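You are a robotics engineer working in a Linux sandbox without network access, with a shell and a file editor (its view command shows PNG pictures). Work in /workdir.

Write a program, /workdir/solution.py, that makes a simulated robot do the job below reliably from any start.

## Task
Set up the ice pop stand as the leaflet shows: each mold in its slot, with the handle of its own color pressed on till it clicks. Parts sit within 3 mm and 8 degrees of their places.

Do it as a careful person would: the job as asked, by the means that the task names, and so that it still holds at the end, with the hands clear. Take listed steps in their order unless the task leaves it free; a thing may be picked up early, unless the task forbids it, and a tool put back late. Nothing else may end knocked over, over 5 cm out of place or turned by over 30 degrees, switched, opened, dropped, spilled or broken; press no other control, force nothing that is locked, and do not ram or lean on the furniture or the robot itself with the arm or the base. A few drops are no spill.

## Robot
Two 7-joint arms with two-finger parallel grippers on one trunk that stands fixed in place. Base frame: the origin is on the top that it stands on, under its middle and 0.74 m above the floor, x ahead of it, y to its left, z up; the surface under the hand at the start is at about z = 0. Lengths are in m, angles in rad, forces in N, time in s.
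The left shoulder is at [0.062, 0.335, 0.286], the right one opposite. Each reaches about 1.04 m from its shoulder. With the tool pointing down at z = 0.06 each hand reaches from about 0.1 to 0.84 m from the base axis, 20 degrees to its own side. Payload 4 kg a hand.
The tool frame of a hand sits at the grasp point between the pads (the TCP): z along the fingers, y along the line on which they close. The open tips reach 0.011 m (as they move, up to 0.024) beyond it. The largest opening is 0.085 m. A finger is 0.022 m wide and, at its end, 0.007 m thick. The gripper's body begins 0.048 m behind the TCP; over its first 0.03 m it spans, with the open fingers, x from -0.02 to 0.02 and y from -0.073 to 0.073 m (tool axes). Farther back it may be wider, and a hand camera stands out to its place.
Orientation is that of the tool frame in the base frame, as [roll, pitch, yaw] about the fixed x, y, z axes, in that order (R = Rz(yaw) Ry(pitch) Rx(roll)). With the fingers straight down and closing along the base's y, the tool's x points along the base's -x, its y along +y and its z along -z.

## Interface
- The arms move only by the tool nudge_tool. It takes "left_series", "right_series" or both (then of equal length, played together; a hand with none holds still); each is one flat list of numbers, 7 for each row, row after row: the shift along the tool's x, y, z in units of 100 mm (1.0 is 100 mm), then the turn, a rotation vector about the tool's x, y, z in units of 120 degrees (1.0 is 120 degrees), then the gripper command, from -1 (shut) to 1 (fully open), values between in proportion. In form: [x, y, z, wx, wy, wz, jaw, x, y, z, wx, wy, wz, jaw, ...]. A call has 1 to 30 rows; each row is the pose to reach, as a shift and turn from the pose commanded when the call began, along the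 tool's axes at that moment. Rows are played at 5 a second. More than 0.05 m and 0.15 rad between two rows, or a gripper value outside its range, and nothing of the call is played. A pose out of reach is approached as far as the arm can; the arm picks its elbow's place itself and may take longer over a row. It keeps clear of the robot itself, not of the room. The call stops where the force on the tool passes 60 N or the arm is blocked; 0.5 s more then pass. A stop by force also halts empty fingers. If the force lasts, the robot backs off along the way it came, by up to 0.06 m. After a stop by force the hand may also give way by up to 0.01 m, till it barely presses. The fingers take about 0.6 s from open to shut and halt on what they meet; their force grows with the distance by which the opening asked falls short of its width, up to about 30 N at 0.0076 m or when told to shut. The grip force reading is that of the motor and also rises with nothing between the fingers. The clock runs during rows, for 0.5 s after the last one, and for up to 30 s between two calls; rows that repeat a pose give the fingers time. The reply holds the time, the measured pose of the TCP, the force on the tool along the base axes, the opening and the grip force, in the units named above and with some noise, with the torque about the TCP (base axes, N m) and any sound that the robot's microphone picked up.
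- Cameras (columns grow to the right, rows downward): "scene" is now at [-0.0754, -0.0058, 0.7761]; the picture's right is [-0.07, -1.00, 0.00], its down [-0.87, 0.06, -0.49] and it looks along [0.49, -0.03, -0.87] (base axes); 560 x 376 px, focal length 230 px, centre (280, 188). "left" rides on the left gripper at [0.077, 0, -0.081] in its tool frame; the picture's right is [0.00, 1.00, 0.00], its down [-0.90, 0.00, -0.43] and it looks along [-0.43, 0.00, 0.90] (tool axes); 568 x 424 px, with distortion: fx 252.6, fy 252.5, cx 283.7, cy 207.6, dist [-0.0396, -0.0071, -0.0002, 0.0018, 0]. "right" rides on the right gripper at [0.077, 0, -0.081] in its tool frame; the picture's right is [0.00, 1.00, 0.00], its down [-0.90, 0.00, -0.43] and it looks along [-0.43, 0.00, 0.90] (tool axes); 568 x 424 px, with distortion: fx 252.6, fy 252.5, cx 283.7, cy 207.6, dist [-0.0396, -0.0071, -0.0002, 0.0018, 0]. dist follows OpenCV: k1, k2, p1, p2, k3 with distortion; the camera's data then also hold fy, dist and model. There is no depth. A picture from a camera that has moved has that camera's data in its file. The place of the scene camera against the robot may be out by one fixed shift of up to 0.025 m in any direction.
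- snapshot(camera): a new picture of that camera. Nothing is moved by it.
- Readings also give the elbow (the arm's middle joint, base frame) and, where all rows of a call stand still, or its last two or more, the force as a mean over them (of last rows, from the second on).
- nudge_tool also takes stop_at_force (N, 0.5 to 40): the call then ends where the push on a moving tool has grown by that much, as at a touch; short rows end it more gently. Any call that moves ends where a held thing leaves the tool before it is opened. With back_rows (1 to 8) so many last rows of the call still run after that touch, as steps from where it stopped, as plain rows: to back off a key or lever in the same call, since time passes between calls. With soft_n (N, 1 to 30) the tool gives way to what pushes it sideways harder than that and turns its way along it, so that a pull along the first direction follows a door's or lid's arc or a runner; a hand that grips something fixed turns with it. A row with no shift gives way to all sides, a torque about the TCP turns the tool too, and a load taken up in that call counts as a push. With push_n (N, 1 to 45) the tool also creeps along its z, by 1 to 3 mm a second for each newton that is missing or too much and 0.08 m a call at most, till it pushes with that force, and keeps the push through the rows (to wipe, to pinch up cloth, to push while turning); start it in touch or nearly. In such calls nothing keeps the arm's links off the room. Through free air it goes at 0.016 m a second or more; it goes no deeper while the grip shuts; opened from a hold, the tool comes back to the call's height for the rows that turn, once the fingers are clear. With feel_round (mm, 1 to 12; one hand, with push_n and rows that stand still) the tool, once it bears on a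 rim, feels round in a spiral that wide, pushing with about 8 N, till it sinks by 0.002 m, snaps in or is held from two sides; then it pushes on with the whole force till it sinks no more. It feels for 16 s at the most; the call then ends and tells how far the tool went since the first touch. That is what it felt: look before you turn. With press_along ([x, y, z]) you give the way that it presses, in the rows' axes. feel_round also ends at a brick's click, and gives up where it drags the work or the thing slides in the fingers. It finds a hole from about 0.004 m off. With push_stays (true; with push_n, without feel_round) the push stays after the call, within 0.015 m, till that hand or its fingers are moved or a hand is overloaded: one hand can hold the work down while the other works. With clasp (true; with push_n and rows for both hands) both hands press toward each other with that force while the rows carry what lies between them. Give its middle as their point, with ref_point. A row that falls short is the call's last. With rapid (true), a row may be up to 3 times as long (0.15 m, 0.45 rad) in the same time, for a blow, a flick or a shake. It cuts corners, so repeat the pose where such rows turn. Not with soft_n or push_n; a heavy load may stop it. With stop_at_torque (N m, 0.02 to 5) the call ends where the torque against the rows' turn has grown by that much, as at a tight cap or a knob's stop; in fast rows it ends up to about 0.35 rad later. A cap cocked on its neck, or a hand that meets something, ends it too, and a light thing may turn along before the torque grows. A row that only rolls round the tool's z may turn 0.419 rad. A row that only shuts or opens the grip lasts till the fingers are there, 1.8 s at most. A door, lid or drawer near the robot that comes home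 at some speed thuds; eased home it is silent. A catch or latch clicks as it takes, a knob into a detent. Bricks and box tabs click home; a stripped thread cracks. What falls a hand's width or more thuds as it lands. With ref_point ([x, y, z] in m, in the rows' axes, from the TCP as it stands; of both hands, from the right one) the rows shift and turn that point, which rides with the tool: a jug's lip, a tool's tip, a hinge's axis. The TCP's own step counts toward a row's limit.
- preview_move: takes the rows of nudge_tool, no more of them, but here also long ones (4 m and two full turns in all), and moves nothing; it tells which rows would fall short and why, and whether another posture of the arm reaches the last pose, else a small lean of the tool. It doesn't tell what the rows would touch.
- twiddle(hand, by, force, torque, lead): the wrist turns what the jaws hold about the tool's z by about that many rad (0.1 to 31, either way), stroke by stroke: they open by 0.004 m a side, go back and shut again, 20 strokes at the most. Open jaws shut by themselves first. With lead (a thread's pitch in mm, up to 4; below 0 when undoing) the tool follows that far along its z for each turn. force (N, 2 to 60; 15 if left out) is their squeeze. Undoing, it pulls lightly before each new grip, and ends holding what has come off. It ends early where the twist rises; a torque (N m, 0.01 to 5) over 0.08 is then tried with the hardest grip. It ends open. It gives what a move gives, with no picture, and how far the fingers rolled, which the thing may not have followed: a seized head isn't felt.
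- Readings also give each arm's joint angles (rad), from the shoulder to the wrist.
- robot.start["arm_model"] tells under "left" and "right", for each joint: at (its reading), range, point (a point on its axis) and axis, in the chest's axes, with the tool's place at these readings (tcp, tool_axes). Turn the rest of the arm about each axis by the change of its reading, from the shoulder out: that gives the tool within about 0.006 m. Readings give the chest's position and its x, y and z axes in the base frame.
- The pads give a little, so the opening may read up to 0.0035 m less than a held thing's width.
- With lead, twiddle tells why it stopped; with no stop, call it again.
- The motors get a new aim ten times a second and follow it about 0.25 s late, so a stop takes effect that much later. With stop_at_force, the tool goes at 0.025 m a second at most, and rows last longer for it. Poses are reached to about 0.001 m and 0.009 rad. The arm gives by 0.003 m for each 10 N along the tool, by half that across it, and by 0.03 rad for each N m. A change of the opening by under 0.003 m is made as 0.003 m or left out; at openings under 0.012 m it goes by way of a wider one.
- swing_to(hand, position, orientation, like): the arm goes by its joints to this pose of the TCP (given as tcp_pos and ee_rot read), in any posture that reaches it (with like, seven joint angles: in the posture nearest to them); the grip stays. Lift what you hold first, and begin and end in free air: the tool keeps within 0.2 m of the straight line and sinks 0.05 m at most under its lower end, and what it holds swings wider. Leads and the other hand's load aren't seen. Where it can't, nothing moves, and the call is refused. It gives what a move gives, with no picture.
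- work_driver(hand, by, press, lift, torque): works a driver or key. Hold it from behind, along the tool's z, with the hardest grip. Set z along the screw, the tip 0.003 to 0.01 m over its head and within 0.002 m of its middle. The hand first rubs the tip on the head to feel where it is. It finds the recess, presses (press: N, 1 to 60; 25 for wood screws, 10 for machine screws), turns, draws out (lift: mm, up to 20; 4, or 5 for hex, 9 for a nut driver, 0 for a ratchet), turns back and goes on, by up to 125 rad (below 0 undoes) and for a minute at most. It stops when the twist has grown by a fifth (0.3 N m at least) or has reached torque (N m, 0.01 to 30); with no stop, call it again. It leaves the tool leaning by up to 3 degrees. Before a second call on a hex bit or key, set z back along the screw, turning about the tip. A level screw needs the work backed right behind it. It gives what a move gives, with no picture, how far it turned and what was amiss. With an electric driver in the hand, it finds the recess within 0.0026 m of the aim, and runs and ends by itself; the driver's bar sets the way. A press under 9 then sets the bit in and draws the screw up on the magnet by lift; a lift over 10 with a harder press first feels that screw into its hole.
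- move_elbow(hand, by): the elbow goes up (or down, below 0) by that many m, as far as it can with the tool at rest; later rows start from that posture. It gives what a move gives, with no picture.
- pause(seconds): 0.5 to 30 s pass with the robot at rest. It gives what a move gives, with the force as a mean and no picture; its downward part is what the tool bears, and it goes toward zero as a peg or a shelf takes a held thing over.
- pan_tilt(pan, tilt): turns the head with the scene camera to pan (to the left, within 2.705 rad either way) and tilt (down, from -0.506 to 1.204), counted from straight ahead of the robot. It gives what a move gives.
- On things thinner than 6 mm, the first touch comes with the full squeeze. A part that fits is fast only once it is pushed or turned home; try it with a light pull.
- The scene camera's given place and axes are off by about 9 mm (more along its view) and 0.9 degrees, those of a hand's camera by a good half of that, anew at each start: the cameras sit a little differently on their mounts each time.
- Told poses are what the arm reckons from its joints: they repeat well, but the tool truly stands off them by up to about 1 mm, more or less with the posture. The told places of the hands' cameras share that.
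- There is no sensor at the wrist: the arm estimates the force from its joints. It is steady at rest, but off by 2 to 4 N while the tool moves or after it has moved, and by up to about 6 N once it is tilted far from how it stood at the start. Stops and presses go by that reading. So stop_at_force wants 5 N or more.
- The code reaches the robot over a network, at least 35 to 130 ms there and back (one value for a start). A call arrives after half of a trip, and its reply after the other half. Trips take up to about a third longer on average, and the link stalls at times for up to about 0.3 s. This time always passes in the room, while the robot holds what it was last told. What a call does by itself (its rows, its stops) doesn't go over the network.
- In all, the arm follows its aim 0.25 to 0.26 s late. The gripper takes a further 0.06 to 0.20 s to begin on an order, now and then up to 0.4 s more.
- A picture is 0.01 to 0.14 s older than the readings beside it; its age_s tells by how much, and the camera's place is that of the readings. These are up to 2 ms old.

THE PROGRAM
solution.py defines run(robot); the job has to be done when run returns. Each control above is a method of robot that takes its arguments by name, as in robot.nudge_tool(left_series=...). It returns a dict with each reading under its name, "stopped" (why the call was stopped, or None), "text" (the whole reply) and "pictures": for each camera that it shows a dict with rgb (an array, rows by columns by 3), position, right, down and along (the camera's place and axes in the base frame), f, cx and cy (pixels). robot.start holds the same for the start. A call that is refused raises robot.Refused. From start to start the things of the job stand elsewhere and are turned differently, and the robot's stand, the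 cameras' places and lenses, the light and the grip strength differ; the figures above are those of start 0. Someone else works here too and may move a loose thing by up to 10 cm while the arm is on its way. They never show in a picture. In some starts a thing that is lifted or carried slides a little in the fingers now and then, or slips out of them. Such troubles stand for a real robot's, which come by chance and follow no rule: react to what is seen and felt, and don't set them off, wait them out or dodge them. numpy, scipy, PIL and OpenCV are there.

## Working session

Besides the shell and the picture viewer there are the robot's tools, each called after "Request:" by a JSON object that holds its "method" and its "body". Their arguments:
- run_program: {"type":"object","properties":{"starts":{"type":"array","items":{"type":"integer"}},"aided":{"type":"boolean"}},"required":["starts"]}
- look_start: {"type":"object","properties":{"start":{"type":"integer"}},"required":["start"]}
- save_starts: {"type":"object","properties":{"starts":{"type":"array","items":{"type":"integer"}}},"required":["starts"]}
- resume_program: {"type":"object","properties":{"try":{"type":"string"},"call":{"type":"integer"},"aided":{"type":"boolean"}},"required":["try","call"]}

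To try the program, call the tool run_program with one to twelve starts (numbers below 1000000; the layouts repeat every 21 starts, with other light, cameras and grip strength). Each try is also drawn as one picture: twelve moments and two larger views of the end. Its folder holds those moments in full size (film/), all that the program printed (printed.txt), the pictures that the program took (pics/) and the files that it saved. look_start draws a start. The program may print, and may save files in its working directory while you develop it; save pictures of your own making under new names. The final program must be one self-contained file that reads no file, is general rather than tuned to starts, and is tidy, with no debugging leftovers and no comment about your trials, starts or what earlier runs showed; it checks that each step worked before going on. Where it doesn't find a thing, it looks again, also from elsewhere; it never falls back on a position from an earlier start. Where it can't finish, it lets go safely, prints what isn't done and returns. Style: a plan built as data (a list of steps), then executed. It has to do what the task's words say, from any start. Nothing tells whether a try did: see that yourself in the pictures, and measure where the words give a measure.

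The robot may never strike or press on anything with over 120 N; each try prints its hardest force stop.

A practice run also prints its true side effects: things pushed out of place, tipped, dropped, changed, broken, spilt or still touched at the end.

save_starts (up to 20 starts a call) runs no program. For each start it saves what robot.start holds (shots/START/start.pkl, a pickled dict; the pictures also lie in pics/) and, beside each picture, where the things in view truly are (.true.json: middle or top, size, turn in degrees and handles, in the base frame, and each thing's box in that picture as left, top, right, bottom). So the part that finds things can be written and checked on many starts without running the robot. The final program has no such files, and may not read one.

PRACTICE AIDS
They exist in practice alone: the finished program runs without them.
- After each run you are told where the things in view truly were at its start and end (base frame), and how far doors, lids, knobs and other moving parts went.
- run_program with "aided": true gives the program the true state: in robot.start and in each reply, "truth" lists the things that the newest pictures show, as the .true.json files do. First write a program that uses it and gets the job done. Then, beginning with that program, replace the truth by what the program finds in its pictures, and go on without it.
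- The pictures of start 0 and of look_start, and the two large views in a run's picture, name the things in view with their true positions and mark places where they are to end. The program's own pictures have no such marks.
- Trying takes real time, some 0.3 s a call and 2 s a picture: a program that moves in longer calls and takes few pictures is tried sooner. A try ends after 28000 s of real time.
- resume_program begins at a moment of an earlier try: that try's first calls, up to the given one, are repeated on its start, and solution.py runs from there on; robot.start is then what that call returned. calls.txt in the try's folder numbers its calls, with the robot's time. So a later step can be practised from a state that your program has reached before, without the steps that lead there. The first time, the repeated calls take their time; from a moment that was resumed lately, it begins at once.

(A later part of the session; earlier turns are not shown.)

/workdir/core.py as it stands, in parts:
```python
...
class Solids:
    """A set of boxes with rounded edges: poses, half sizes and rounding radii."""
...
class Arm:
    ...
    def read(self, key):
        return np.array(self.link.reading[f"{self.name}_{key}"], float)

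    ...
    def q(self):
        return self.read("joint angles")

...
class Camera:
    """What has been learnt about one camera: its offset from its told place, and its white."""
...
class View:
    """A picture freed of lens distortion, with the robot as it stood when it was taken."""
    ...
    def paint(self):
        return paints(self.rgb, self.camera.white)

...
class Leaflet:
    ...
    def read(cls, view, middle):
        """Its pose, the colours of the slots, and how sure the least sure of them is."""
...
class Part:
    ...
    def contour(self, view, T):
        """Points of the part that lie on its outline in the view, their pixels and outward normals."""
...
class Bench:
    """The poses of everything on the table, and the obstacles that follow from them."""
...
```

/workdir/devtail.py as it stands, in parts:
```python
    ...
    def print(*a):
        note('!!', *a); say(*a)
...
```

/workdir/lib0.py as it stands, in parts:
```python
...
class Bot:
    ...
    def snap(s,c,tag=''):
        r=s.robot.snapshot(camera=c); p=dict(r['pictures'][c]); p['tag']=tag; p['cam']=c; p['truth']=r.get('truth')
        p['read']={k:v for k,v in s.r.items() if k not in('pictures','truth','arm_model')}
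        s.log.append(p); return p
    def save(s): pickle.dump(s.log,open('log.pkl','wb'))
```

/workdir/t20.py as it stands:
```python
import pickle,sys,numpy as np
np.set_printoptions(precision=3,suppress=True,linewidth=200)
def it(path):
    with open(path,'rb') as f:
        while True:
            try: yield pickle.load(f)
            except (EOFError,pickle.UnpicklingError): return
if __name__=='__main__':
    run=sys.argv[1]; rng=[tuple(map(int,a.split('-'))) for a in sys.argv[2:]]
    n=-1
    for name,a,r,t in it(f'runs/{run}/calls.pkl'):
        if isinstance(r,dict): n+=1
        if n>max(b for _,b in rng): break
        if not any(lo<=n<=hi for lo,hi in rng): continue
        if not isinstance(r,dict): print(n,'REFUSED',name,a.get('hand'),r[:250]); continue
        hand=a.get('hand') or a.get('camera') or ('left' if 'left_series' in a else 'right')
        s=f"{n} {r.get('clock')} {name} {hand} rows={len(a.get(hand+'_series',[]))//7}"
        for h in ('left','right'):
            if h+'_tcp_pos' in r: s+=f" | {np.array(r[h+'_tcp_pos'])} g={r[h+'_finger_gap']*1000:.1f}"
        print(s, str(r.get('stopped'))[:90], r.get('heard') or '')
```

```bash
cd /workdir && sed -n 115,400p runs/011_start14/notes.txt | grep -v -E '  (around|stand|down|shut|target)' | cut -c1-170 | head -150
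```

```text
[195 21] pick blue mold right 5.4 width 42 52 at [ -0.    8.8 -14.1] tool z [ 0.1 -0.1 -1. ] [187.4  94.8  34.7]
[198 21] !! put the front row's molds in: no longer in place: green mold, blue mold
[200 21] looking at [265.3 124.1   0. ] left ['green mold', 'blue mold']
[209 22] search green mold [319.4 107.1  22.4] [ 1.  -0.  -0.1] 0.87 [92 67 85]
[209 22] search blue mold [620.2 -13.2  19.8] [-0.7  0.6  0.4] 0.19 [ 0  3 10]
[209 22] looking at [187.4  94.8   0. ] left ['blue mold']
[215 23] search blue mold [175.4 121.8   4.6] [ 1.  -0.2 -0. ] 0.36 [62 37  0]
[215 23] looking at [ 362.4 -275.5   20. ] right ['blue mold']
[221 24] search blue mold [193.1  72.3  31.3] [-0.7  0.6 -0.3] 0.69 [29  2  0]
[221 24] looking at [ 144.5 -101.5    0. ] right ['blue mold']
[228 25] search blue mold [169.4 112.2  17.6] [ 0.9 -0.4  0.2] 0.52 [64  0 47]
[228 25] looking at [147.8 318.5   0. ] left ['blue mold']
[236 26] search blue mold [189.7 122.   18.2] [ 1.  -0.1  0.1] 0.38 [19  0 63]
[236 26] looking at [426.2 106.3   0. ] left ['blue mold']
[243 27] search blue mold [225.9 109.6  30.6] [-0.7  0.1 -0.7] 0.44 [33  0 10]
[243 27] looking at [427.8 316.3   0. ] left ['blue mold']
[249 27] search blue mold [240.7 186.8  97.4] [-1.   0.1 -0. ] 0.5 [28  0  0]
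[249 27] looking at [240.7 186.8   0. ] left ['blue mold']
[255 28] search blue mold [193.  140.5  31. ] [ 1.  -0.   0.3] 0.1 [ 0 26  3]
[255 28] looking at [ 424.5 -103.7    0. ] right ['blue mold']
[261 29] looking at [607.5 274.9   0. ] left ['blue mold']
[267 30] looking at [ 142.9 -311.5    0. ] right ['blue mold']
[276 31] search blue mold [-46.2 -50.1 118.1] [ 0.7 -0.7  0.3] 0.32 [ 0 20  0]
[276 31] looking at [-46.2 -50.1   0. ] right ['blue mold']
[287 32] looking at [ 141.3 -521.5    0. ] right ['blue mold']
[287 38] looking at [ 422.9 -313.7    0. ] right ['blue mold']
[295 42] search blue mold [ 711.7 -128.5   76.2] [-0.7 -0.6  0.4] 0.29 [ 0 14  0]
[295 42] looking at [ 711.7 -128.5    0. ] right ['blue mold']
[295 43] looking at [ 601.6 -485.1    0. ] right ['blue mold']
[304 44] search blue mold [ 473.9 -350.8  135.8] [-0.3 -0.3  0.9] 0.21 [0 6 0]
[304 44] looking at [ 421.3 -523.7    0. ] right ['blue mold']
[310 45] looking at [ 711.7 -128.5    0. ] left ['blue mold']
[310 46] looking at [ 362.4 -275.5   20. ] left ['blue mold']
[317 47] search blue mold [ 509.9 -255.7   47.7] [-0.6 -0.   0.8] 0.22 [21 18  0]
[317 47] looking at [ 424.5 -103.7    0. ] left ['blue mold']
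[323 48] search blue mold [228.4  88.1  41.8] [-0.7  0.4 -0.6] 0.25 [15  6  0]
[323 48] looking at [ 422.9 -313.7    0. ] left ['blue mold']
[331 49] search blue mold [ 510.2 -114.    46.6] [-0.5 -0.8  0.3] 0.25 [26  0  0]
[331 49] looking at [426.2 106.3   0. ] right ['blue mold']
[341 50] search blue mold [215.5 107.2  41.8] [ 0.2 -0.1  1. ] 0.68 [54 18  0]
[341 50] looking at [215.5 107.2   0. ] right ['blue mold']
[347 50] search blue mold [175.3 114.8  11.9] [ 1.  -0.2  0.1] 0.96 [101  85  86]
[347 51] pick blue mold right 5.7 width 42 52 at [-0.  14.1 -7.5] tool z [-0.  0. -1.] [175.3 114.8  11.9]
[358 51]   hold blue mold [-0.6  0.2  0.7  0.6 -1.8  0.2] 0.7 [112] 42.5
[358 52] hand over at [207.1 192.1 206.3] [-0.2  0.3 -0.9] [-0.8 -0.7 -0.1] 0.0
[363 52]   hold blue mold [ 0.1  0.5  0.1 -0.2 -0.5 -0.1] 0.8 [114  72] 42.5
[366 52]   hold blue mold [-0.  -0.   0.   0.6 -0.2 -0.1] 0.82 [113  82] 42.5
[373 52]   hold blue mold [-0.6 -0.3 -0.2  1.  -0.6 -0.1] 0.79 [105  84] 25.5
[378 52]   hold blue mold [ 0.   0.1 -0.  -0.8 -0.2  0.8] 0.88 [84] 25.5
[381 52]   hold blue mold [-0.4  0.  -0.1  0.2  0.3 -0.5] 0.86 [84] 25.5
[383 52]   seat stopped in row 11  [ 0.3  0.5 -0.2  0.2  0.  -0.1] [ 0.3 -1.7 -0.5]
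[386 52]   seated blue mold [ 0.2 -0.4 -0.6  0.4  0.5 -0.1] 0.54 [57]
[386 53] pick green mold left 5.7 width 43 53 at [-0.   9.9  4. ] tool z [-0.  0. -1.] [319.4 107.1  22.4]
[397 54]   hold green mold [-0.4 -0.2  1.6 -0.5  1.8  0.6] 0.73 [112] 43.7
[397 54] hand over at [262.4 159.1 185.6] [-0.2 -0.5 -0.8] [-0.5  0.8 -0.3] 0.0
[403 54]   hold green mold [-0.3 -0.8  0.4  1.2 -1.5 -0.3] 0.79 [110  67] 43.7
[406 54]   hold green mold [ 0.3 -0.  -0.2 -0.2  0.1 -0. ] 0.75 [110  77] 43.7
[413 54]   hold green mold [ 0.6  0.3 -1.5 -0.5 -0.2  0. ] 0.82 [106  81] 25.5
[416 54]   hold green mold [ 1.4 -0.3  0.   0.5  1.5  0.2] 0.82 [84] 25.5
[419 55]   hold green mold [-0.4  0.3 -0.1 -0.  -1.1  0.1] 0.84 [82] 25.5
[421 55]   seat stopped in row 11  [-0.3 -0.3  1.3  0.   0.1  0.1] [-1.3 -0.4  3.3]
[424 55]   seated green mold [ 0.   0.3  0.3 -0.5 -0.1  0.4] 0.81 [57]
[424 55] pick yellow handle right 6.3 width 54 64 at [-0.   7.7  3.5] tool z [-0. -0. -1.] [ 257.6 -561.    19.8]
[436 56]   hold yellow handle [ 0.2 -0.5  0.1 -0.1 -0.2 -0.3] 0.86 [209] 54.0
[436 56] hand over at [252.5 165.6 199.1] [ 0.2  0.2 -1. ] [-0.5 -0.9  0. ] 0.0
[443 56]   hold yellow handle [-1.3  0.1  0.5  0.4  0.3  0.2] 0.88 [204  63] 54.0
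[446 56]   hold yellow handle [-0.1 -0.   0.  -0.3  0.  -0.1] 0.88 [204  73] 54.0
[453 57]   hold yellow handle [-0.9  0.3 -0.2  0.7  1.   0.1] 0.72 [119  77] 10.0
[459 57]   hold yellow handle [ 0.5 -0.4  0.   0.  -1.3  0.6] 0.46 [57] 10.0
[460 57]   seated yellow mold [-0.   0.1 -0.4 -0.3  0.1 -1.2] 0.56 [44]
[462 57]   hold yellow handle [ 0.4  0.2 -0.2  0.8  2.3  0.4] 0.57 [55] 10.0
[465 57]   hold yellow handle [ 1.  -0.1  0.  -0.4 -0.2  0.1] 0.42 [50] 10.0
[465 57] !! press the back row's handles on: the yellow handle cannot be made out in the hand
[474 58]   hold yellow handle [ 0.  -0.1 -0.  -0.9 -1.3  0.2] 0.82 [56 66 81] 10.0
[477 58]   hold yellow handle [ 0.2  0.1 -0.6  0.3  0.5 -0.1] 0.69 [57] 10.0
[478 58]   seated yellow mold [-0.  -0.  -0.4  0.   0.1 -0.8] 0.7 [43]
[480 58]   hold yellow handle [ 0.7 -0.3  0.9  0.4  0.9 -0. ] 0.54 [55] 10.0
[483 59]   hold yellow handle [ 0.2  0.2 -1.1 -0.1  0.3 -0.1] 0.39 [51] 10.0
[483 59] !! press the back row's handles on: the yellow handle cannot be made out in the hand
[492 59]   hold yellow handle [-1.   0.  -0.6 -0.4 -1.1  0.2] 0.79 [56 65 81] 10.0
[495 59]   hold yellow handle [ 0.5  0.1 -0.7 -0.4 -0.5 -0. ] 0.69 [57] 10.0
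[496 59]   seated yellow mold [ 0.   0.  -0.3  0.  -0.1 -0.5] 0.62 [43]
[498 60]   hold yellow handle [ 0.1 -0.1  0.5  0.6  1.  -0.3] 0.59 [54] 10.0
[501 60]   hold yellow handle [ 0.3  0.1 -0.1  0.2  0.7  0. ] 0.37 [49] 10.0
[501 60] !! press the back row's handles on: the yellow handle cannot be made out in the hand
[510 60]   hold yellow handle [-0.4  0.   0.6 -0.8 -1.1  0. ] 0.77 [57 65 80] 10.0
[513 60]   hold yellow handle [ 0.1  0.2 -0.5  0.3  1.1  0. ] 0.71 [56] 10.0
[514 60]   seated yellow mold [-0.   0.2 -0.2 -0.3 -0.2 -0.9] 0.69 [42]
[516 61]   hold yellow handle [ 0.3 -0.2 -0.   0.6  0.5  0.2] 0.66 [55] 10.0
[519 61]   hold yellow handle [ 0.3  0.3  1.  -0.2  0.2 -0.1] 0.49 [51] 10.0
[521 61]   seat stopped in row 4 ( [ 0.7 -0.5  0.6 -0.2 -0.2  0.1] [ 0.6 -1.7 -0.3]
[522 61]   press 20 stopped in row 9 ( [-0.2 -0.3 -1.  -0.   0.  -0.1] [-0.1 -1.3 -1.4] 1
[525 61]   seated yellow handle [ 0.3 -0.8  0.6  0.2  0.3 -0.2] 0.42 [66]
[525 62] pick orange handle right 6.7 width 12 22 at [ -0.   13.9 -40.5] tool z [-0.3  0.1 -1. ] [ 259.8 -462.7   28.4]
[536 63]   hold orange handle [ 0.3 -0.3 -0.  -0.8  0.2 -0.5] 0.89 [245] 11.8
[536 63] hand over at [ 255.  -337.7  190.2] [-0.2  0.7 -0.7] [ 0.  -0.8 -0.6] 0.0
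[542 63]   hold orange handle [-0.1 -0.2 -0.3 -0.  -0.  -0. ] 0.63 [246  88] 11.8
[545 64]   hold orange handle [ 0.  -0.   0.   0.2 -0.1  0. ] 0.63 [247  98] 11.8
[552 64]   hold orange handle [-1.1 -0.4  0.1  0.5  0.5  0.2] 0.79 [130  77] 10.0
[557 64]   hold orange handle [-0.4  0.6 -0.3 -0.2  1.   0. ] 0.71 [56] 10.0
[558 64]   seated orange mold [-1.2 -0.1 -0.   0.2 -2.5  0.1] 0.31 [42]
[560 64]   hold orange handle [0.6 0.1 0.1 0.3 0.5 0.1] 0.52 [55] 10.0
[563 65]   hold orange handle [-0.1 -0.1 -0.1  0.1  0.5  0. ] 0.48 [50] 10.0
[565 65]   seat stopped in row 5 ( [ 1.2 -0.4  1.6 -0.  -0.   0.2] [ 0.7 -1.1  0.9]
[566 65]   press 20 stopped in row 9 ( [ 0.1  0.3 -0.6  0.1  0.1  0.2] [-0.5  0.9 -1.3] 1
[569 65]   seated orange handle [ 0.6 -0.   0.1  0.   0.3 -0. ] 0.2 [66]
[569 65] !! press the back row's handles on: the orange handle is not in its seat
[570 65] looking at [ 346.5 -113.5    0. ] right ['orange handle']
[578 66] search orange handle [ 345.3 -138.6  100.8] [-0.2  1.  -0.1] 0.21 [19  6 24]
[578 66] looking at [ 424.5 -103.7    0. ] right ['orange handle']
[584 67] search orange handle [ 345.6 -114.1   87.2] [ 0. -0.  1.] 0.74 [21 41 69]
[584 68] pick red handle right 7.7 width 54 64 at [-0.  17.2  0.4] tool z [ 0. -0. -1.] [ 349.6 -377.4   24.3]
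[596 69]   hold red handle [-0.5 -0.2  0.6 -0.4  0.  -0.3] 0.94 [225] 54.0
[596 69] hand over at [285.5 199.5 209.9] [ 0.1  0.5 -0.9] [-0.5 -0.8 -0.2] 0.0
[603 69]   hold red handle [-1.   0.1  0.1  0.3 -0.3  0.2] 0.93 [219  73] 54.0
[606 69]   hold red handle [-0.   0.  -0.  -0.1 -0.1  0. ] 0.91 [218  83] 54.0
[613 69]   hold red handle [ 0.1  0.3 -0.1  0.2  0.6  0.1] 0.81 [112  77] 10.0
[618 70]   hold red handle [ 1.2 -0.2 -0.9  0.5  0.6  0.5] 0.84 [58] 10.0
[619 70]   seated red mold [ 0.4  0.2 -0.2 -0.1  0.7 -0.7] 0.68 [40]
[621 70]   hold red handle [-0.4 -0.1  0.3  0.9 -0.7  0.2] 0.79 [57] 10.0
[624 70]   hold red handle [ 0.6  0.4  0.9 -0.8  3.4  0.1] 0.8 [51] 10.0
[626 70]   seat stopped in row 4 ( [ 1.1 -0.   1.1  0.3 -0.1  0.2] [ 0.9 -2.4  0.9]
[627 70]   press 20 stopped in row 8 ( [ 0.4  0.2 -1.   0.5  0.2  0.2] [-0.7 -0.6 -0.8] 1
[630 70]   seated red handle [ 1.  -0.8 -0.4 -0.8  0.8  0.3] 0.84 [69]
[630 71] pick purple handle right 7.3 width 12 22 at [  0.   13.3 -15.7] tool z [-0.3  0.1 -1. ] [ 225.4 -394.8   18.6]
[641 72]   hold purple handle [-0.4  0.3  0.4  0.2 -1.6 -0.3] 0.79 [38] 11.8
[641 72] hand over at [280.6 102.9 170.4] [ 0.3  0.3 -0.9] [-0.3 -0.6 -0.7] 0.0
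[648 72]   hold purple handle [-0.1  0.2  1.9  0.4  3.8  0. ] 0.9 [38 86] 11.8
[651 72]   hold purple handle [ 0.1  0.2 -0.  -0.   0.4 -0.3] 0.9 [39 97] 11.8
[658 73]   hold purple handle [-0.5  0.3  0.5  0.4  0.4  0.1] 0.91 [86 69] 10.0
[663 73]   hold purple handle [ 0.1  0.1 -1.2  0.9 -1.1  0.6] 0.83 [59] 10.0
[664 73]   seated purple mold [ 0.5 -0.3 -0.4  0.5  0.8  0.4] 0.6 [42]
[666 73]   hold purple handle [-0.4 -0.4 -0.1  0.3 -0.5 -0.1] 0.83 [53] 10.0
[669 73]   hold purple handle [ 0.3  0.9  2.9 -1.   5.6  0.1] 0.81 [49] 10.0
[671 73]   seat stopped in row 4 ( [ 0.4 -0.7  0.7 -0.  -0.  -0.1] [ 0.5 -2.1  2.1]
[672 73]   press 20 stopped in row 8 ( [ 0.8 -1.  -2.2 -0.  -0.  -0.1] [ 1.5 -1.9 -1.3] 1
[675 73]   seated purple handle [ 0.9 -0.6 -0.4  0.   0.4 -0.2] 0.86 [66]
[675 74] pick blue handle left 6.5 width 54 64 at [ 0.  17.2  0.4] tool z [-0. -0. -1.] [ 349.9 -293.3   25. ]
[687 74]   hold blue handle [-0.1  0.3  0.5 -0.4 -0.3  0.1] 0.94 [149] 54.0
[687 75] hand over at [ 386.3 -313.4  229.5] [-0.3 -0.8 -0.4] [ 0.4  0.6 -0.7] 0.0
[694 75]   hold blue handle [ 0.2 -0.  -0.1  0.2 -0.   0. ] 0.83 [150  65] 54.0
[697 75]   hold blue handle [-0.2  0.1  0.1 -0.2 -0.1  0.1] 0.84 [151  63] 54.0
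[704 75]   hold blue handle [-0.2  0.1  0.2 -0.1  0.  -0.7] 0.9 [118  66] 10.0
[708 76]   hold blue handle [-0.1 -0.5  0.7 -0.3  3.2  0.2] 0.81 [49] 10.0
[709 76]   seated blue mold [-0.1  0.5  0.1 -0.5 -0.1 -0. ] 0.76 [39]
[711 76]   hold blue handle [ 1.2  0.1  5.  -0.2  0.4  0.2] 0.81 [54] 10.0
[714 76]   hold blue handle [ 0.3 -0.3  1.8  0.7  1.1 -0. ] 0.83 [50] 10.0
[716 76]   seat stopped in row 4 ( [ 0.5  1.1  1.5  0.2 -0.1  0.3] [-0.8  0.9  5.5]
[717 76]   press 20 stopped in row 8 ( [ 1.1  2.5  0.   0.5 -0.2  0.3] [-1.   2.1  4.3] 1
[720 76]   seated blue handle [ 0.5 -0.2  0.3  0.2 -0.1  0.1] 0.87 [65]
```

```bash
cd /workdir && python3 - <<'E'
from t20 import it
import numpy as np
from PIL import Image
n=-1; seen=set()
for name,a,r,t in it('runs/011_start3/calls.pkl'):
    if isinstance(r,dict): n+=1
    else: continue
    if n>1500: break
    if n in (201,202,207): 
        p=list(r['pictures'].values())[0]; Image.fromarray(p['rgb']).save(f'v/s3_{n}.png')
    if n==202: print([ (o.keys()) for o in r['truth']][:1])
    if n>=202 and r.get('truth'):
        for o in r['truth']:
            if 'mold' in o.get('name',o.get('what','')):
                key=tuple(np.round(o['middle'],2))
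                if key not in seen: seen.add(key); print(n,o)
E
python3 -c "
from PIL import Image
ims=[Image.open(f'/workdir/v/s3_{n}.png') for n in (201,202,207)]
W=Image.new('RGB',(1700,424))
x=0
for i in ims: W.paste(i,(x,0)); x+=i.width
W.save('/workdir/v/a.png')"
```

```text
[dict_keys(['name', 'centre', 'size', 'yaw', 'tilt', 'foot_top_z'])]Traceback (most recent call last):
  File "<stdin>", line 15, in <module>
KeyError: 'middle'
Traceback (most recent call last):
  File "<string>", line 3, in <module>
    ims=[Image.open(f'/workdir/v/s3_{n}.png') for n in (201,202,207)]
         ~~~~~~~~~~^^^^^^^^^^^^^^^^^^^^^^^^^^
FileNotFoundError: [Errno 2] No such file or directory: '/workdir/v/s3_207.png'
```

View /workdir/v/a.png

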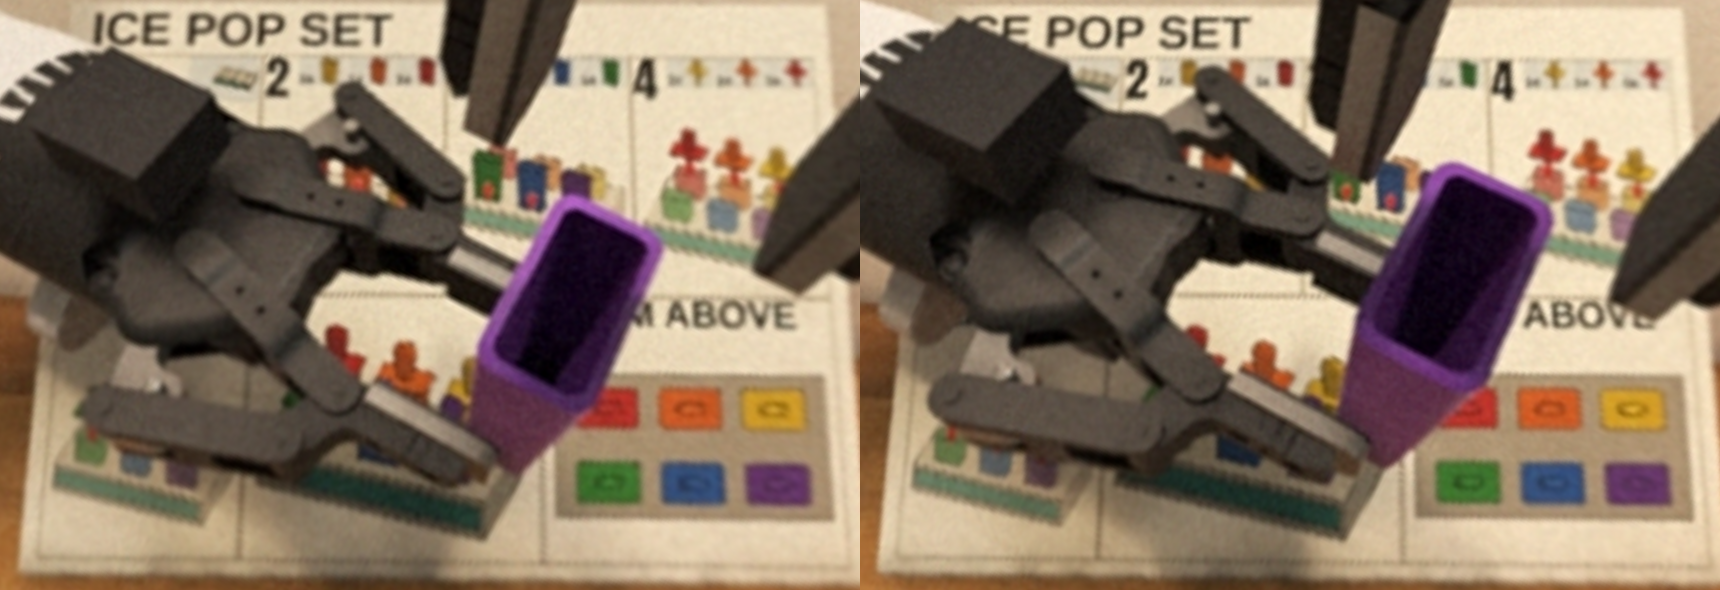

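```bash
cd /workdir && python3 - <<'E'
from t20 import it
import numpy as np
from PIL import Image
n=-1; seen=set(); ims=[]
for name,a,r,t in it('runs/011_start3/calls.pkl'):
    if isinstance(r,dict): n+=1
    else: continue
    if n>1500: break
    if n in (201,202,207): 
        p=list(r['pictures'].values())[0]; ims.append(Image.fromarray(p['rgb']))
    if n>=202 and r.get('truth'):
        for o in r['truth']:
            if 'mold' in o['name']:
                key=tuple(np.round(o['centre'],2))
                if key not in seen: seen.add(key); print(n,o)
W=Image.new('RGB',(1700,424))
x=0
for i in ims: W.paste(i,(x,0)); x+=i.width
W.save('/workdir/v/a.png')
E
```

```text
202 {'name': 'ice pop mold', 'centre': [0.345, 0.16, 0.049], 'size': [0.046, 0.026, 0.082], 'yaw': -90.0, 'tilt': 0, 'foot_top_z': [0.008, 0.09]}
202 {'name': 'ice pop mold', 'centre': [0.346, 0.088, 0.049], 'size': [0.046, 0.026, 0.082], 'yaw': 90.0, 'tilt': 0, 'foot_top_z': [0.008, 0.09]}
202 {'name': 'ice pop mold', 'centre': [0.346, 0.015, 0.049], 'size': [0.046, 0.026, 0.082], 'yaw': 90.0, 'tilt': 0, 'foot_top_z': [0.008, 0.09]}
202 {'name': 'ice pop mold', 'centre': [0.2, 0.362, 0.188], 'size': [0.046, 0.026, 0.082], 'yaw': -21.0, 'tilt': 71, 'foot_top_z': [0.153, 0.223]}
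202 {'name': 'ice pop mold', 'centre': [0.284, 0.088, 0.049], 'size': [0.046, 0.026, 0.082], 'yaw': -90.0, 'tilt': 0, 'foot_top_z': [0.008, 0.09]}
202 {'name': 'ice pop mold', 'centre': [0.284, 0.015, 0.049], 'size': [0.046, 0.026, 0.082], 'yaw': -91.0, 'tilt': 0, 'foot_top_z': [0.008, 0.09]}
205 {'name': 'ice pop mold', 'centre': [0.498, 0.658, 0.019], 'size': [0.046, 0.026, 0.082], 'yaw': -133.0, 'tilt': 77, 'foot_top_z': [-0.007, 0.045]}
206 {'name': 'ice pop mold', 'centre': [0.488, 1.102, -0.727], 'size': [0.046, 0.026, 0.082], 'yaw': 157.0, 'tilt': 87, 'foot_top_z': [-0.744, -0.711]}
```

View /workdir/v/a.png

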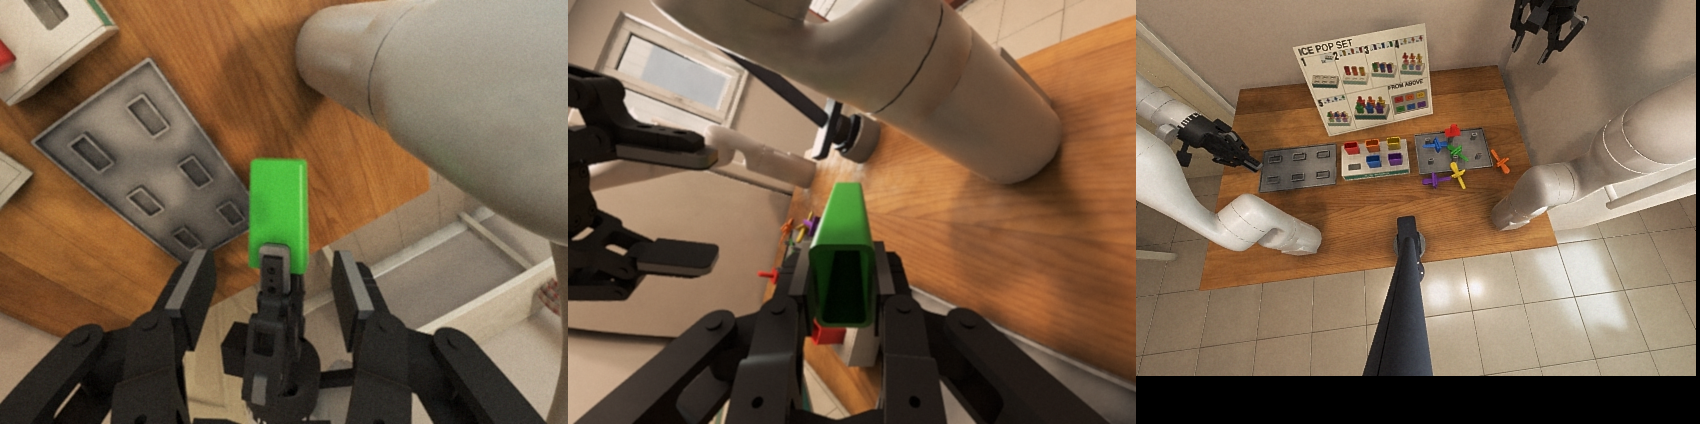

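```bash
cd /workdir && cat > t21.py <<'E'
"""Where held parts are in the tool frame, from the truth; prints jumps and slips."""
import sys,glob,numpy as np
from t20 import it
from scipy.spatial.transform import Rotation as Ro
np.set_printoptions(precision=0,suppress=True,linewidth=200)
for run in sys.argv[1:]:
    n=-1; last={}; state={}; after=0; held=None
    for name,a,r,t in it(f'runs/{run}/calls.pkl'):
        if not isinstance(r,dict): continue
        n+=1
        if n>1500: break
        state.update(r)
        T=[o for o in (r.get('truth') or []) if o['name'] in ('ice pop mold','ice pop handle')]
        if after and name!='snapshot':
            after-=1
            new=[o for o in T if not any(np.abs(np.subtract(o['centre'],p['centre'])).max()<0.003 for p in known)]
            print('      then',n,[(o['name'][8:],o['centre'],o['tilt']) for o in new][:3])
        if 'left_tcp_pos' not in r: continue
        for h in ('left','right'):
            p=np.array(r[h+'_tcp_pos']); R=Ro.from_euler('xyz',r[h+'_ee_rot']).as_matrix(); g=r[h+'_finger_gap']
            near=min(T,key=lambda o:np.linalg.norm(o['centre']-p),default=None)
            grip=r[h+'_grasp_force']>8
            if h in last and 'left the tool' in str(r['stopped']) and g<0.0035 or (h in last and 'left the tool' in str(r['stopped']) and h in str(r['stopped']).split('):')[0]):
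                o,rel,g0=last.pop(h)
                new=[q for q in T if not any(np.abs(np.subtract(q['centre'],k['centre'])).max()<0.003 for k in prevT)]
                print(run,n,'SLIP',h,name,o['name'][8:],'gap',round(g0*1000,1),'->',round(g*1000,1),'from',o['centre'],'tilt',o['tilt'],'tcp',p*1000,'toolz',R[:,2]*10,'now',[(q['centre'],q['tilt']) for q in new][:3],r.get('heard'))
                after=1; known=prevT
            elif grip and near is not None and np.linalg.norm(near['centre']-p)<0.065 and g>0.001:
                rel=R.T@(near['centre']-p)*1000
                if h in last and np.linalg.norm(rel-last[h][1])>2.5 and 'stop_at_force' not in a:
                    print(run,n,'slide',h,name,near['name'][8:],'gap',round(last[h][2]*1000,1),round(g*1000,1),last[h][1],'->',rel,'down in tool',R.T@[0,0,-10],'z',near['centre'][2])
                last[h]=(near,rel,g)
            elif not grip: last.pop(h,None)
        prevT=T
E
python3 t21.py 010_start1 010_start3 010_start4 011_start1 011_start3 011_start4 011_start14 | cut -c1-260
```

```text
010_start1 140 slide left nudge_tool mold gap 25.6 25.3 [-1.  0. 42.] -> [-17.   0.  24.] down in tool [ 0. -0. 10.] z 0.115
010_start1 215 slide left swing_to mold gap 25.6 25.6 [-1.  0. 44.] -> [-0.  0. 40.] down in tool [-0.  0. 10.] z 0.178
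010_start3 119 SLIP left swing_to mold gap 25.5 -> 0.0 from [0.372, 0.371, 0.175] tilt 0 tcp [391. 251. 220.] toolz [  0.   0. -10.] now [([0.464, 0.296, 0.013], 89)] thud
      then 120 [('mold', [0.463, 0.298, 0.011], 88)]
010_start3 197 slide right nudge_tool mold gap 25.5 25.3 [ 7.  0. 43.] -> [ 6. -0. 38.] down in tool [ 2.  0. 10.] z 0.18
010_start3 243 slide left swing_to handle gap 12.0 12.0 [-19.  -1.  12.] -> [-14.  -1.  15.] down in tool [ 9. -2.  4.] z 0.191
010_start3 285 slide right nudge_tool handle gap 12.0 12.0 [-30.  -0.  41.] -> [-18.  -0.  56.] down in tool [4. 0. 9.] z 0.041
010_start3 364 slide left swing_to handle gap 12.0 12.0 [19. -1. 17.] -> [17. -0. 20.] down in tool [-5. -4.  8.] z 0.179
010_start4 67 slide right swing_to mold gap 25.6 25.6 [ 1.  1. 46.] -> [ 0.  0. 43.] down in tool [ 0.  0. 10.] z 0.176
010_start4 86 slide right nudge_tool mold gap 26.8 25.6 [ 0.  4. 45.] -> [ 1.  1. 46.] down in tool [-0.  1. 10.] z 0.084
010_start4 89 slide right swing_to mold gap 25.6 25.2 [ 0.  1. 45.] -> [ 1. -0. 41.] down in tool [-0.  0. 10.] z 0.182
010_start4 129 SLIP left nudge_tool mold gap 25.6 -> 0.0 from [0.368, 0.191, 0.045] tilt 1 tcp [367. 189. 130.] toolz [  0.  -0. -10.] now [] None
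      then 130 []
011_start1 203 slide left swing_to handle gap 9.9 9.9 [-0.  0. 41.] -> [ 1. -0. 45.] down in tool [ 0. -0. 10.] z 0.176
011_start1 231 slide left swing_to handle gap 54.1 54.1 [-5. -0.  7.] -> [-3. -0.  9.] down in tool [ 3. -4.  9.] z 0.305
011_start1 248 slide right swing_to handle gap 9.9 9.9 [-1. -0. 39.] -> [ 1.  0. 45.] down in tool [-2.  3.  9.] z 0.245
011_start1 305 slide left swing_to handle gap 54.1 54.1 [6. 1. 7.] -> [ 7. -0. 10.] down in tool [4. 7. 7.] z 0.191
011_start1 377 slide left swing_to handle gap 9.9 9.9 [-0.  0. 39.] -> [ 1. -0. 46.] down in tool [ 3. -1. 10.] z 0.331
011_start3 118 slide left nudge_tool mold gap 25.5 25.3 [-1.  0. 44.] -> [-1.  0. 39.] down in tool [-0.  0. 10.] z 0.175
011_start3 163 SLIP left nudge_tool mold gap 25.5 -> 0.0 from [0.279, 0.408, 0.045] tilt 0 tcp [281. 409. 134.] toolz [ -2.  -0. -10.] now [([0.267, 0.384, 0.025], 84)] None
      then 164 [('mold', [0.266, 0.383, 0.023], 87)]
011_start3 205 SLIP left swing_to mold gap 25.5 -> 0.0 from [0.2, 0.362, 0.188] tilt 71 tcp [240. 396. 215.] toolz [-4. -6. -7.] now [([0.498, 0.658, 0.019], 77)] thud
      then 206 [('mold', [0.488, 1.102, -0.727], 87)]
011_start4 50 slide left nudge_tool mold gap 26.8 25.6 [-0. -4. 45.] -> [-1. -1. 46.] down in tool [-0. -1. 10.] z 0.089
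011_start4 288 slide left swing_to handle gap 54.0 54.0 [ 6.  0. 17.] -> [ 9.  0. 18.] down in tool [7. 7. 2.] z 0.184
011_start14 145 SLIP right swing_to mold gap 25.5 -> 0.0 from [0.107, 0.182, 0.32] tilt 15 tcp [159. 122. 306.] toolz [-3.  2. -9.] now [([0.318, 0.107, 0.024], 97), ([0.175, 0.116, 0.012], 89)] thud
      then 146 [('mold', [0.319, 0.108, 0.022], 98), ('mold', [0.175, 0.116, 0.011], 88)]
011_start14 752 slide left swing_to handle gap 10.0 10.0 [-0. -0. 41.] -> [ 0.  0. 44.] down in tool [ 0. -0. 10.] z 0.178
```

```bash
cd /workdir && cat > dev.py <<'E'
"""Development wrapper: logs every call and reply, and cuts a try off after a limit of real time or calls."""
import pickle, time
class CutOff(BaseException): pass
class Logged:
    def __init__(s, robot, path='calls.pkl', limit=2400, calls=3000):
        s.robot=robot; s.Refused=robot.Refused; s.f=open(path,'wb'); s.n=0; s.all=0; s.end=time.time()+limit; s.calls=calls
        s.start=s._keep('start',{},robot.start)
    def _keep(s,name,args,r):
        pickle.dump((name,args,r,time.time()),s.f); s.f.flush()
        if isinstance(r,dict):
            s.truth=r.get('truth'); r={k:v for k,v in r.items() if k!='truth'}
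        return r
    def __getattr__(s,name):
        def call(**a):
            s.all+=1
            if s.all>s.calls or time.time()>s.end: raise CutOff()
            try: r=getattr(s.robot,name)(**a)
            except s.Refused as e:
                s._keep(name,a,str(e)); raise
            s.n+=1
            return s._keep(name,a,r)
        return call
def it(path):
    with open(path,'rb') as f:
        while True:
            try: yield pickle.load(f)
            except (EOFError,pickle.UnpicklingError): return
def load(path): return list(it(path))
def state(crew, view):
    b=crew.bench; S=lambda s:(s.T,s.half,s.radius)
    return dict(camera=view.camera.name, fix=view.camera.fix, white=view.camera.white, robot=S(view.robot), tools=view.tools,
                table=b.table, stand=b.stand, leaflet=b.leaflet, trays=[S(t) for t in b.trays],
                cams={c.name:(c.fix,c.white) for c in (crew.left.camera,crew.right.camera,crew.head)},
                parts=[(p.pose,p.slot,p.installed,p.clicked,p.last_seen,p.holder and p.holder.name) for p in b.parts])
E
cat > replay.py <<'E'
"""Makes states.pkl for a run by feeding its logged replies to its own program."""
import sys,pickle,dev
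run=sys.argv[1]
src=open(f'runs/{run}/solution.py').read().split('import sys, time, traceback')[0]
G={'U':1}; exec(src,G); log=dev.it(f'runs/{run}/calls.pkl'); out=open(f'runs/{run}/states.pkl','wb')
class R:
    class Refused(Exception): pass
    n=0
    def __init__(s): s.start=next(log)[2]
    def __getattr__(s,name):
        def call(**a):
            nm,args,r,_=next(log); assert nm==name,(s.n,nm,name)
            if isinstance(r,str): raise R.Refused(r)
            s.n+=1
            if s.n>int(sys.argv[2]): sys.exit()
            return r
        return call
r=R(); snap=G['Crew'].snapshot
def snapshot(self,camera):
    v=snap(self,camera); pickle.dump((r.n,dev.state(self,v)),out); out.flush(); return v
G['Crew'].snapshot=snapshot
G['run'](r)
E
cat > off.py <<'E'
"""Rebuilds views and the bench of a logged run, with the current core."""
import dev, numpy as np, cv2
from core import *
import core
core.U=U=np.array([1e3,1e3,1e3,57.3,57.3,57.3])
np.set_printoptions(precision=2,suppress=True,linewidth=200)
class Run:
    def __init__(s,name,upto=1600):
        s.states=dict(dev.it(f'runs/{name}/states.pkl')); s.replies=[]
        for c in dev.it(f'runs/{name}/calls.pkl'):
            if isinstance(c[2],dict): s.replies.append(c[2])
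            if len(s.replies)>upto: break
    def shots(s,lo,hi): return [n for n in s.states if lo<=n<=hi]
    def view(s,n,cams_at=None):
        st=s.states[n]; cam=Camera(st['camera']); cam.fix,cam.white=s.states[cams_at or n]['cams'][cam.name]
        return View(s.replies[n]['pictures'][cam.name],cam,Solids(*st['robot']),st['tools'])
    def bench(s,n):
        st=s.states[n]; b=Bench(); b.table,b.stand,b.leaflet=st['table'],st['stand'],st['leaflet']; b.trays=[Solids(*t) for t in st['trays']]
        for p,(pose,slot,inst,cl,seen,holder) in zip(b.parts,st['parts']): p.place,p.slot,p.installed,p.clicked,p.last_seen=pose,slot,inst,cl,seen
        return b
    def truth(s,n): return [(o['name'][8:],o['centre'],o['yaw'],o['tilt']) for o in s.replies[n].get('truth') or [] if o['name'] in('ice pop mold','ice pop handle')]
def part(b,name): return next(p for p in b.parts if p.name==name)
def draw(view,items=(),zoom=1,box=None):
    im=(view.rgb*255).astype(np.uint8)
    x0,y0,x1,y1=box or (0,0,*view.size)
    im=cv2.resize(im[y0:y1,x0:x1],None,fx=zoom,fy=zoom,interpolation=cv2.INTER_CUBIC)
    for p,T,c in items:
        pts,uv,nr=p.contour(view,T)
        for u in uv: cv2.circle(im,tuple(((u-[x0,y0]+0.5)*zoom).astype(int)),1,c,-1)
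    return im
def save(rows,path='v/a.png'):
    rows=[np.hstack([np.pad(i,((0,max(j.shape[0] for j in r)-i.shape[0]),(0,2),(0,0))) for i in r]) for r in rows]
    w=max(r.shape[1] for r in rows)
    cv2.imwrite(path,np.vstack([np.pad(r,((0,2),(0,w-r.shape[1]),(0,0))) for r in rows])[...,::-1])
E
time python3 replay.py 011_start14 800 | head; python3 - <<'E'
from off import *
r=Run('011_start14'); print(r.shots(146,230))
save([[draw(r.view(n)) for n in r.shots(148,155)],[draw(r.view(n)) for n in r.shots(210,215)]])
E
```

```text
put the front row's molds in: the blue mold slipped out of the hand
put the front row's molds in: no longer in place: green mold, blue mold
press the back row's handles on: the yellow handle cannot be made out in the hand
press the back row's handles on: the yellow handle cannot be made out in the hand
press the back row's handles on: the yellow handle cannot be made out in the hand
press the back row's handles on: the orange handle is not in its seat
[147, 151, 153, 155, 157, 159, 161, 164, 167, 169, 171, 173, 175, 177, 179, 181, 183, 186, 189, 191, 193, 195, 198, 200, 205, 207, 209, 211, 213, 215, 217, 219, 221, 223, 226, 228, 230]
real	2m1.338s
user	2m14.853s
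sys	0m2.496s
```

View /workdir/v/a.png

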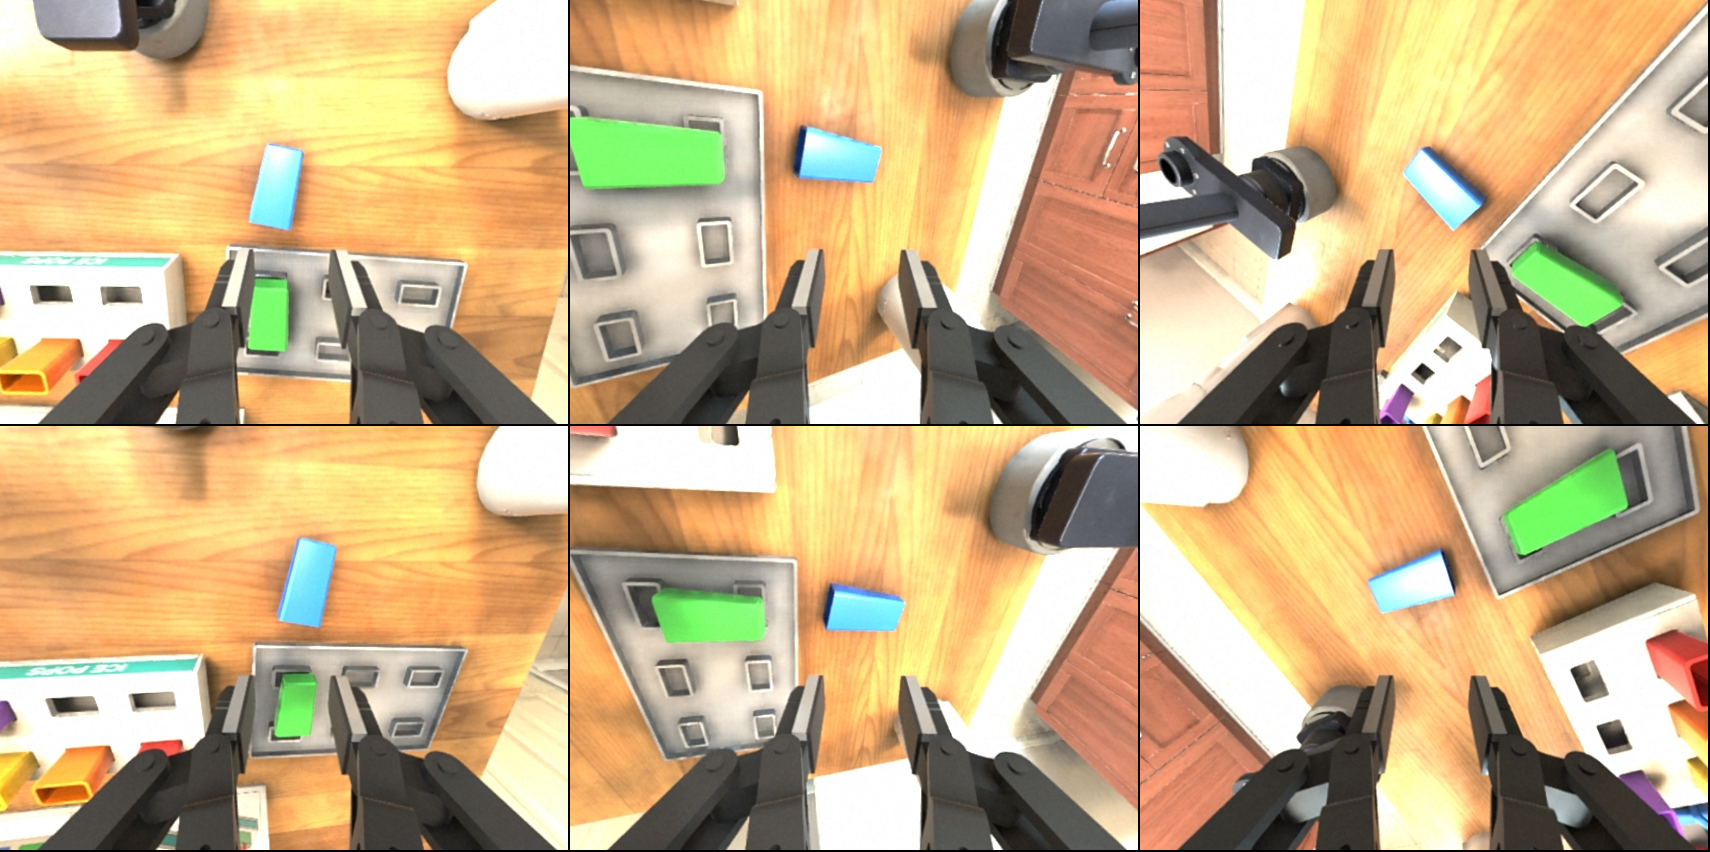

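```bash
cd /workdir && python3 - <<'E'
from off import *
r=Run('011_start14')
rows=[[],[]]
for n,(u,v) in zip((151,153,155,211,213,215),((277,185),(268,155),(303,188),(307,156),(295,182),(271,155))):
    V=r.view(n); box=(u-70,v-60,u+70,v+60)
    rows[0].append(draw(V,zoom=2,box=box))
    rows[1].append(cv2.resize(np.repeat((V.paint['blue'][v-60:v+60,u-70:u+70,None]*255).astype(np.uint8),3,2),None,fx=2,fy=2))
    hsv=cv2.cvtColor(cv2.GaussianBlur(V.rgb,(0,0),0.7),cv2.COLOR_RGB2HSV)[v-12:v+12,u-12:u+12].reshape(-1,3)
    print(n,np.percentile(hsv,[2,20,50,90],axis=0).T.ravel())
save(rows)
E
```

```text
151 [179.44 179.85 180.01 180.28   0.2    0.26   0.33   0.41   0.99   1.     1.     1.  ]
153 [179.45 179.96 180.34 187.07   0.14   0.25   0.34   0.45   0.99   1.     1.     1.  ]
155 [ 24.08 156.24 180.26 256.66   0.     0.     0.     0.16   0.93   1.     1.     1.  ]
211 [183.48 187.44 190.1  192.06   0.41   0.47   0.52   0.56   0.99   1.     1.     1.  ]
213 [180.25 183.36 186.68 188.65   0.32   0.44   0.5    0.54   0.99   0.99   1.     1.  ]
215 [ 30.52 178.73 180.45 298.74   0.     0.     0.02   0.14   0.99   1.     1.     1.  ]
```

View /workdir/v/a.png

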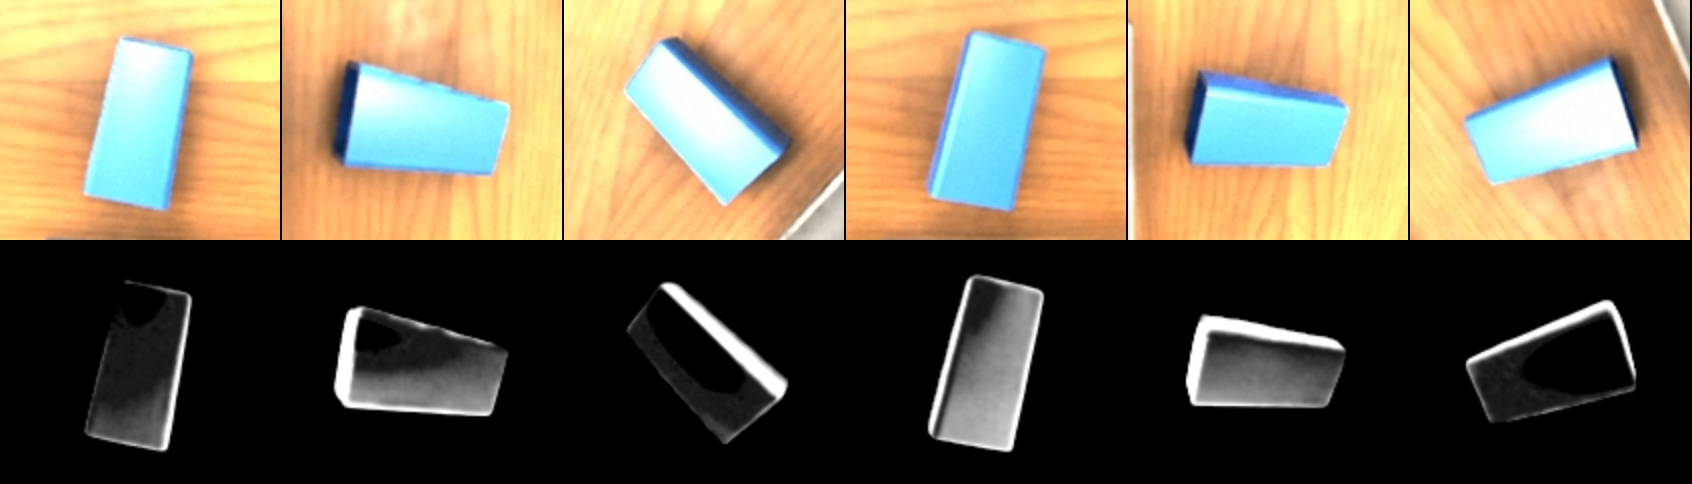

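```bash
cd /workdir && python3 - <<'E'
import pickle,numpy as np,glob
out=[]
for k in range(41):
    s=pickle.load(open(f'shots/{k}/start.pkl','rb'))
    out.append((k,*[int(100*(s['pictures'][c]['rgb'][:280,:,0]>250).mean()) for c in ('left','right','scene')],*[int(s['pictures'][c]['rgb'][:280].mean()) for c in ('left','right')]))
print(out)
E
grep -n -m3 'shut' runs/011_start1/notes.txt; grep -n 'shut' runs/011_start1/notes.txt | sed -n 7,12p
cat > solution.py <<'E'
def run(robot):
    s=robot.start; hand='left' if s['left_grasp_force']>s['right_grasp_force'] else 'right'
    def gap(g,n=3):
        r=robot.nudge_tool(**{hand+'_series':[0,0,0,0,0,0,max(2*g/85.2-1,-1)]*n})
        print(round(g,1),round(r[hand+'_finger_gap']*1000,2),r[hand+'_grasp_force'],r['stopped'],round(r['clock'],1)); return r[hand+'_finger_gap']*1000
    w=s[hand+'_finger_gap']*1000; print(hand,w,s[hand+'_grasp_force'])
    for d in (4,3,2,1.5,1,0.6,0.3,0):
        gap(w-d); gap(0)
    gap(w+12)
    for d in (1,2):
        gap(w-d); gap(w+12)
    robot.nudge_tool(**{hand+'_series':[0,0,-0.3,0,0,0,2*(w+12)/85.2-1,0,0,-0.6,0,0,0,2*(w+12)/85.2-1]})
    for d in (2,1):
        gap(w-d); gap(0); gap(w-d); gap(w+12)
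E
```

```text
[(0, 0, 5, 0, 131, 138), (1, 0, 0, 0, 112, 119), (2, 7, 5, 0, 129, 131), (3, 0, 0, 0, 94, 113), (4, 0, 1, 0, 109, 126), (5, 0, 0, 0, 97, 104), (6, 11, 0, 0, 149, 126), (7, 5, 0, 1, 144, 146), (8, 0, 17, 0, 129, 153), (9, 0, 1, 1, 130, 122), (10, 0, 0, 0, 114, 128), (11, 0, 0, 4, 115, 96), (12, 0, 0, 0, 103, 121), (13, 0, 0, 0, 108, 88), (14, 65, 0, 2, 198, 101), (15, 0, 0, 0, 107, 111), (16, 0, 8, 0, 129, 149), (17, 0, 0, 0, 101, 120), (18, 0, 0, 6, 115, 112), (19, 8, 5, 9, 136, 141), (20, 0, 8, 0, 107, 129), (21, 0, 0, 0, 113, 112), (22, 0, 0, 0, 110, 133), (23, 4, 17, 0, 128, 154), (24, 0, 0, 0, 99, 120), (25, 7, 0, 0, 140, 129), (26, 0, 12, 0, 102, 138), (27, 3, 0, 0, 132, 135), (28, 14, 6, 4, 145, 148), (29, 0, 5, 0, 118, 122), (30, 0, 9, 0, 113, 119), (31, 3, 1, 6, 129, 136), (32, 0, 0, 0, 108, 112), (33, 5, 0, 7, 126, 111), (34, 0, 0, 0, 113, 97), (35, 0, 0, 0, 101, 112), (36, 0, 0, 3, 121, 112), (37, 0, 0, 5, 123, 122), (38, 0, 1, 7, 124, 141), (39, 0, 3, 0, 102, 125), (40, 0, 0, 6, 113, 90)]
37:[47 9]   shut 25.6 26.0 [-0.4 -0.4  1.7]
57:[69 10]   shut 25.6 26.0 [-0.5 -1.9  1.8]
71:[90 11]   shut 25.6 26.0 [-0.1 -0.5  3.3]
131:[181 15]   shut 54.1 54.0 [-0.3 -0.4  0.6]
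137:[196 16]   shut 9.9 10.6 [1.7 0.8 0.8]
157:[225 18]   shut 54.1 54.0 [ 2.5 -0.2  2. ]
163:[243 20]   shut 10.2 10.6 [-0.4 -1.7 -0.4]
183:[270 21]   shut 9.9 10.6 [-0.3  1.4  1.3]
201:[299 22]   shut 54.1 54.0 [ 1.1 -0.9  1. ]
```

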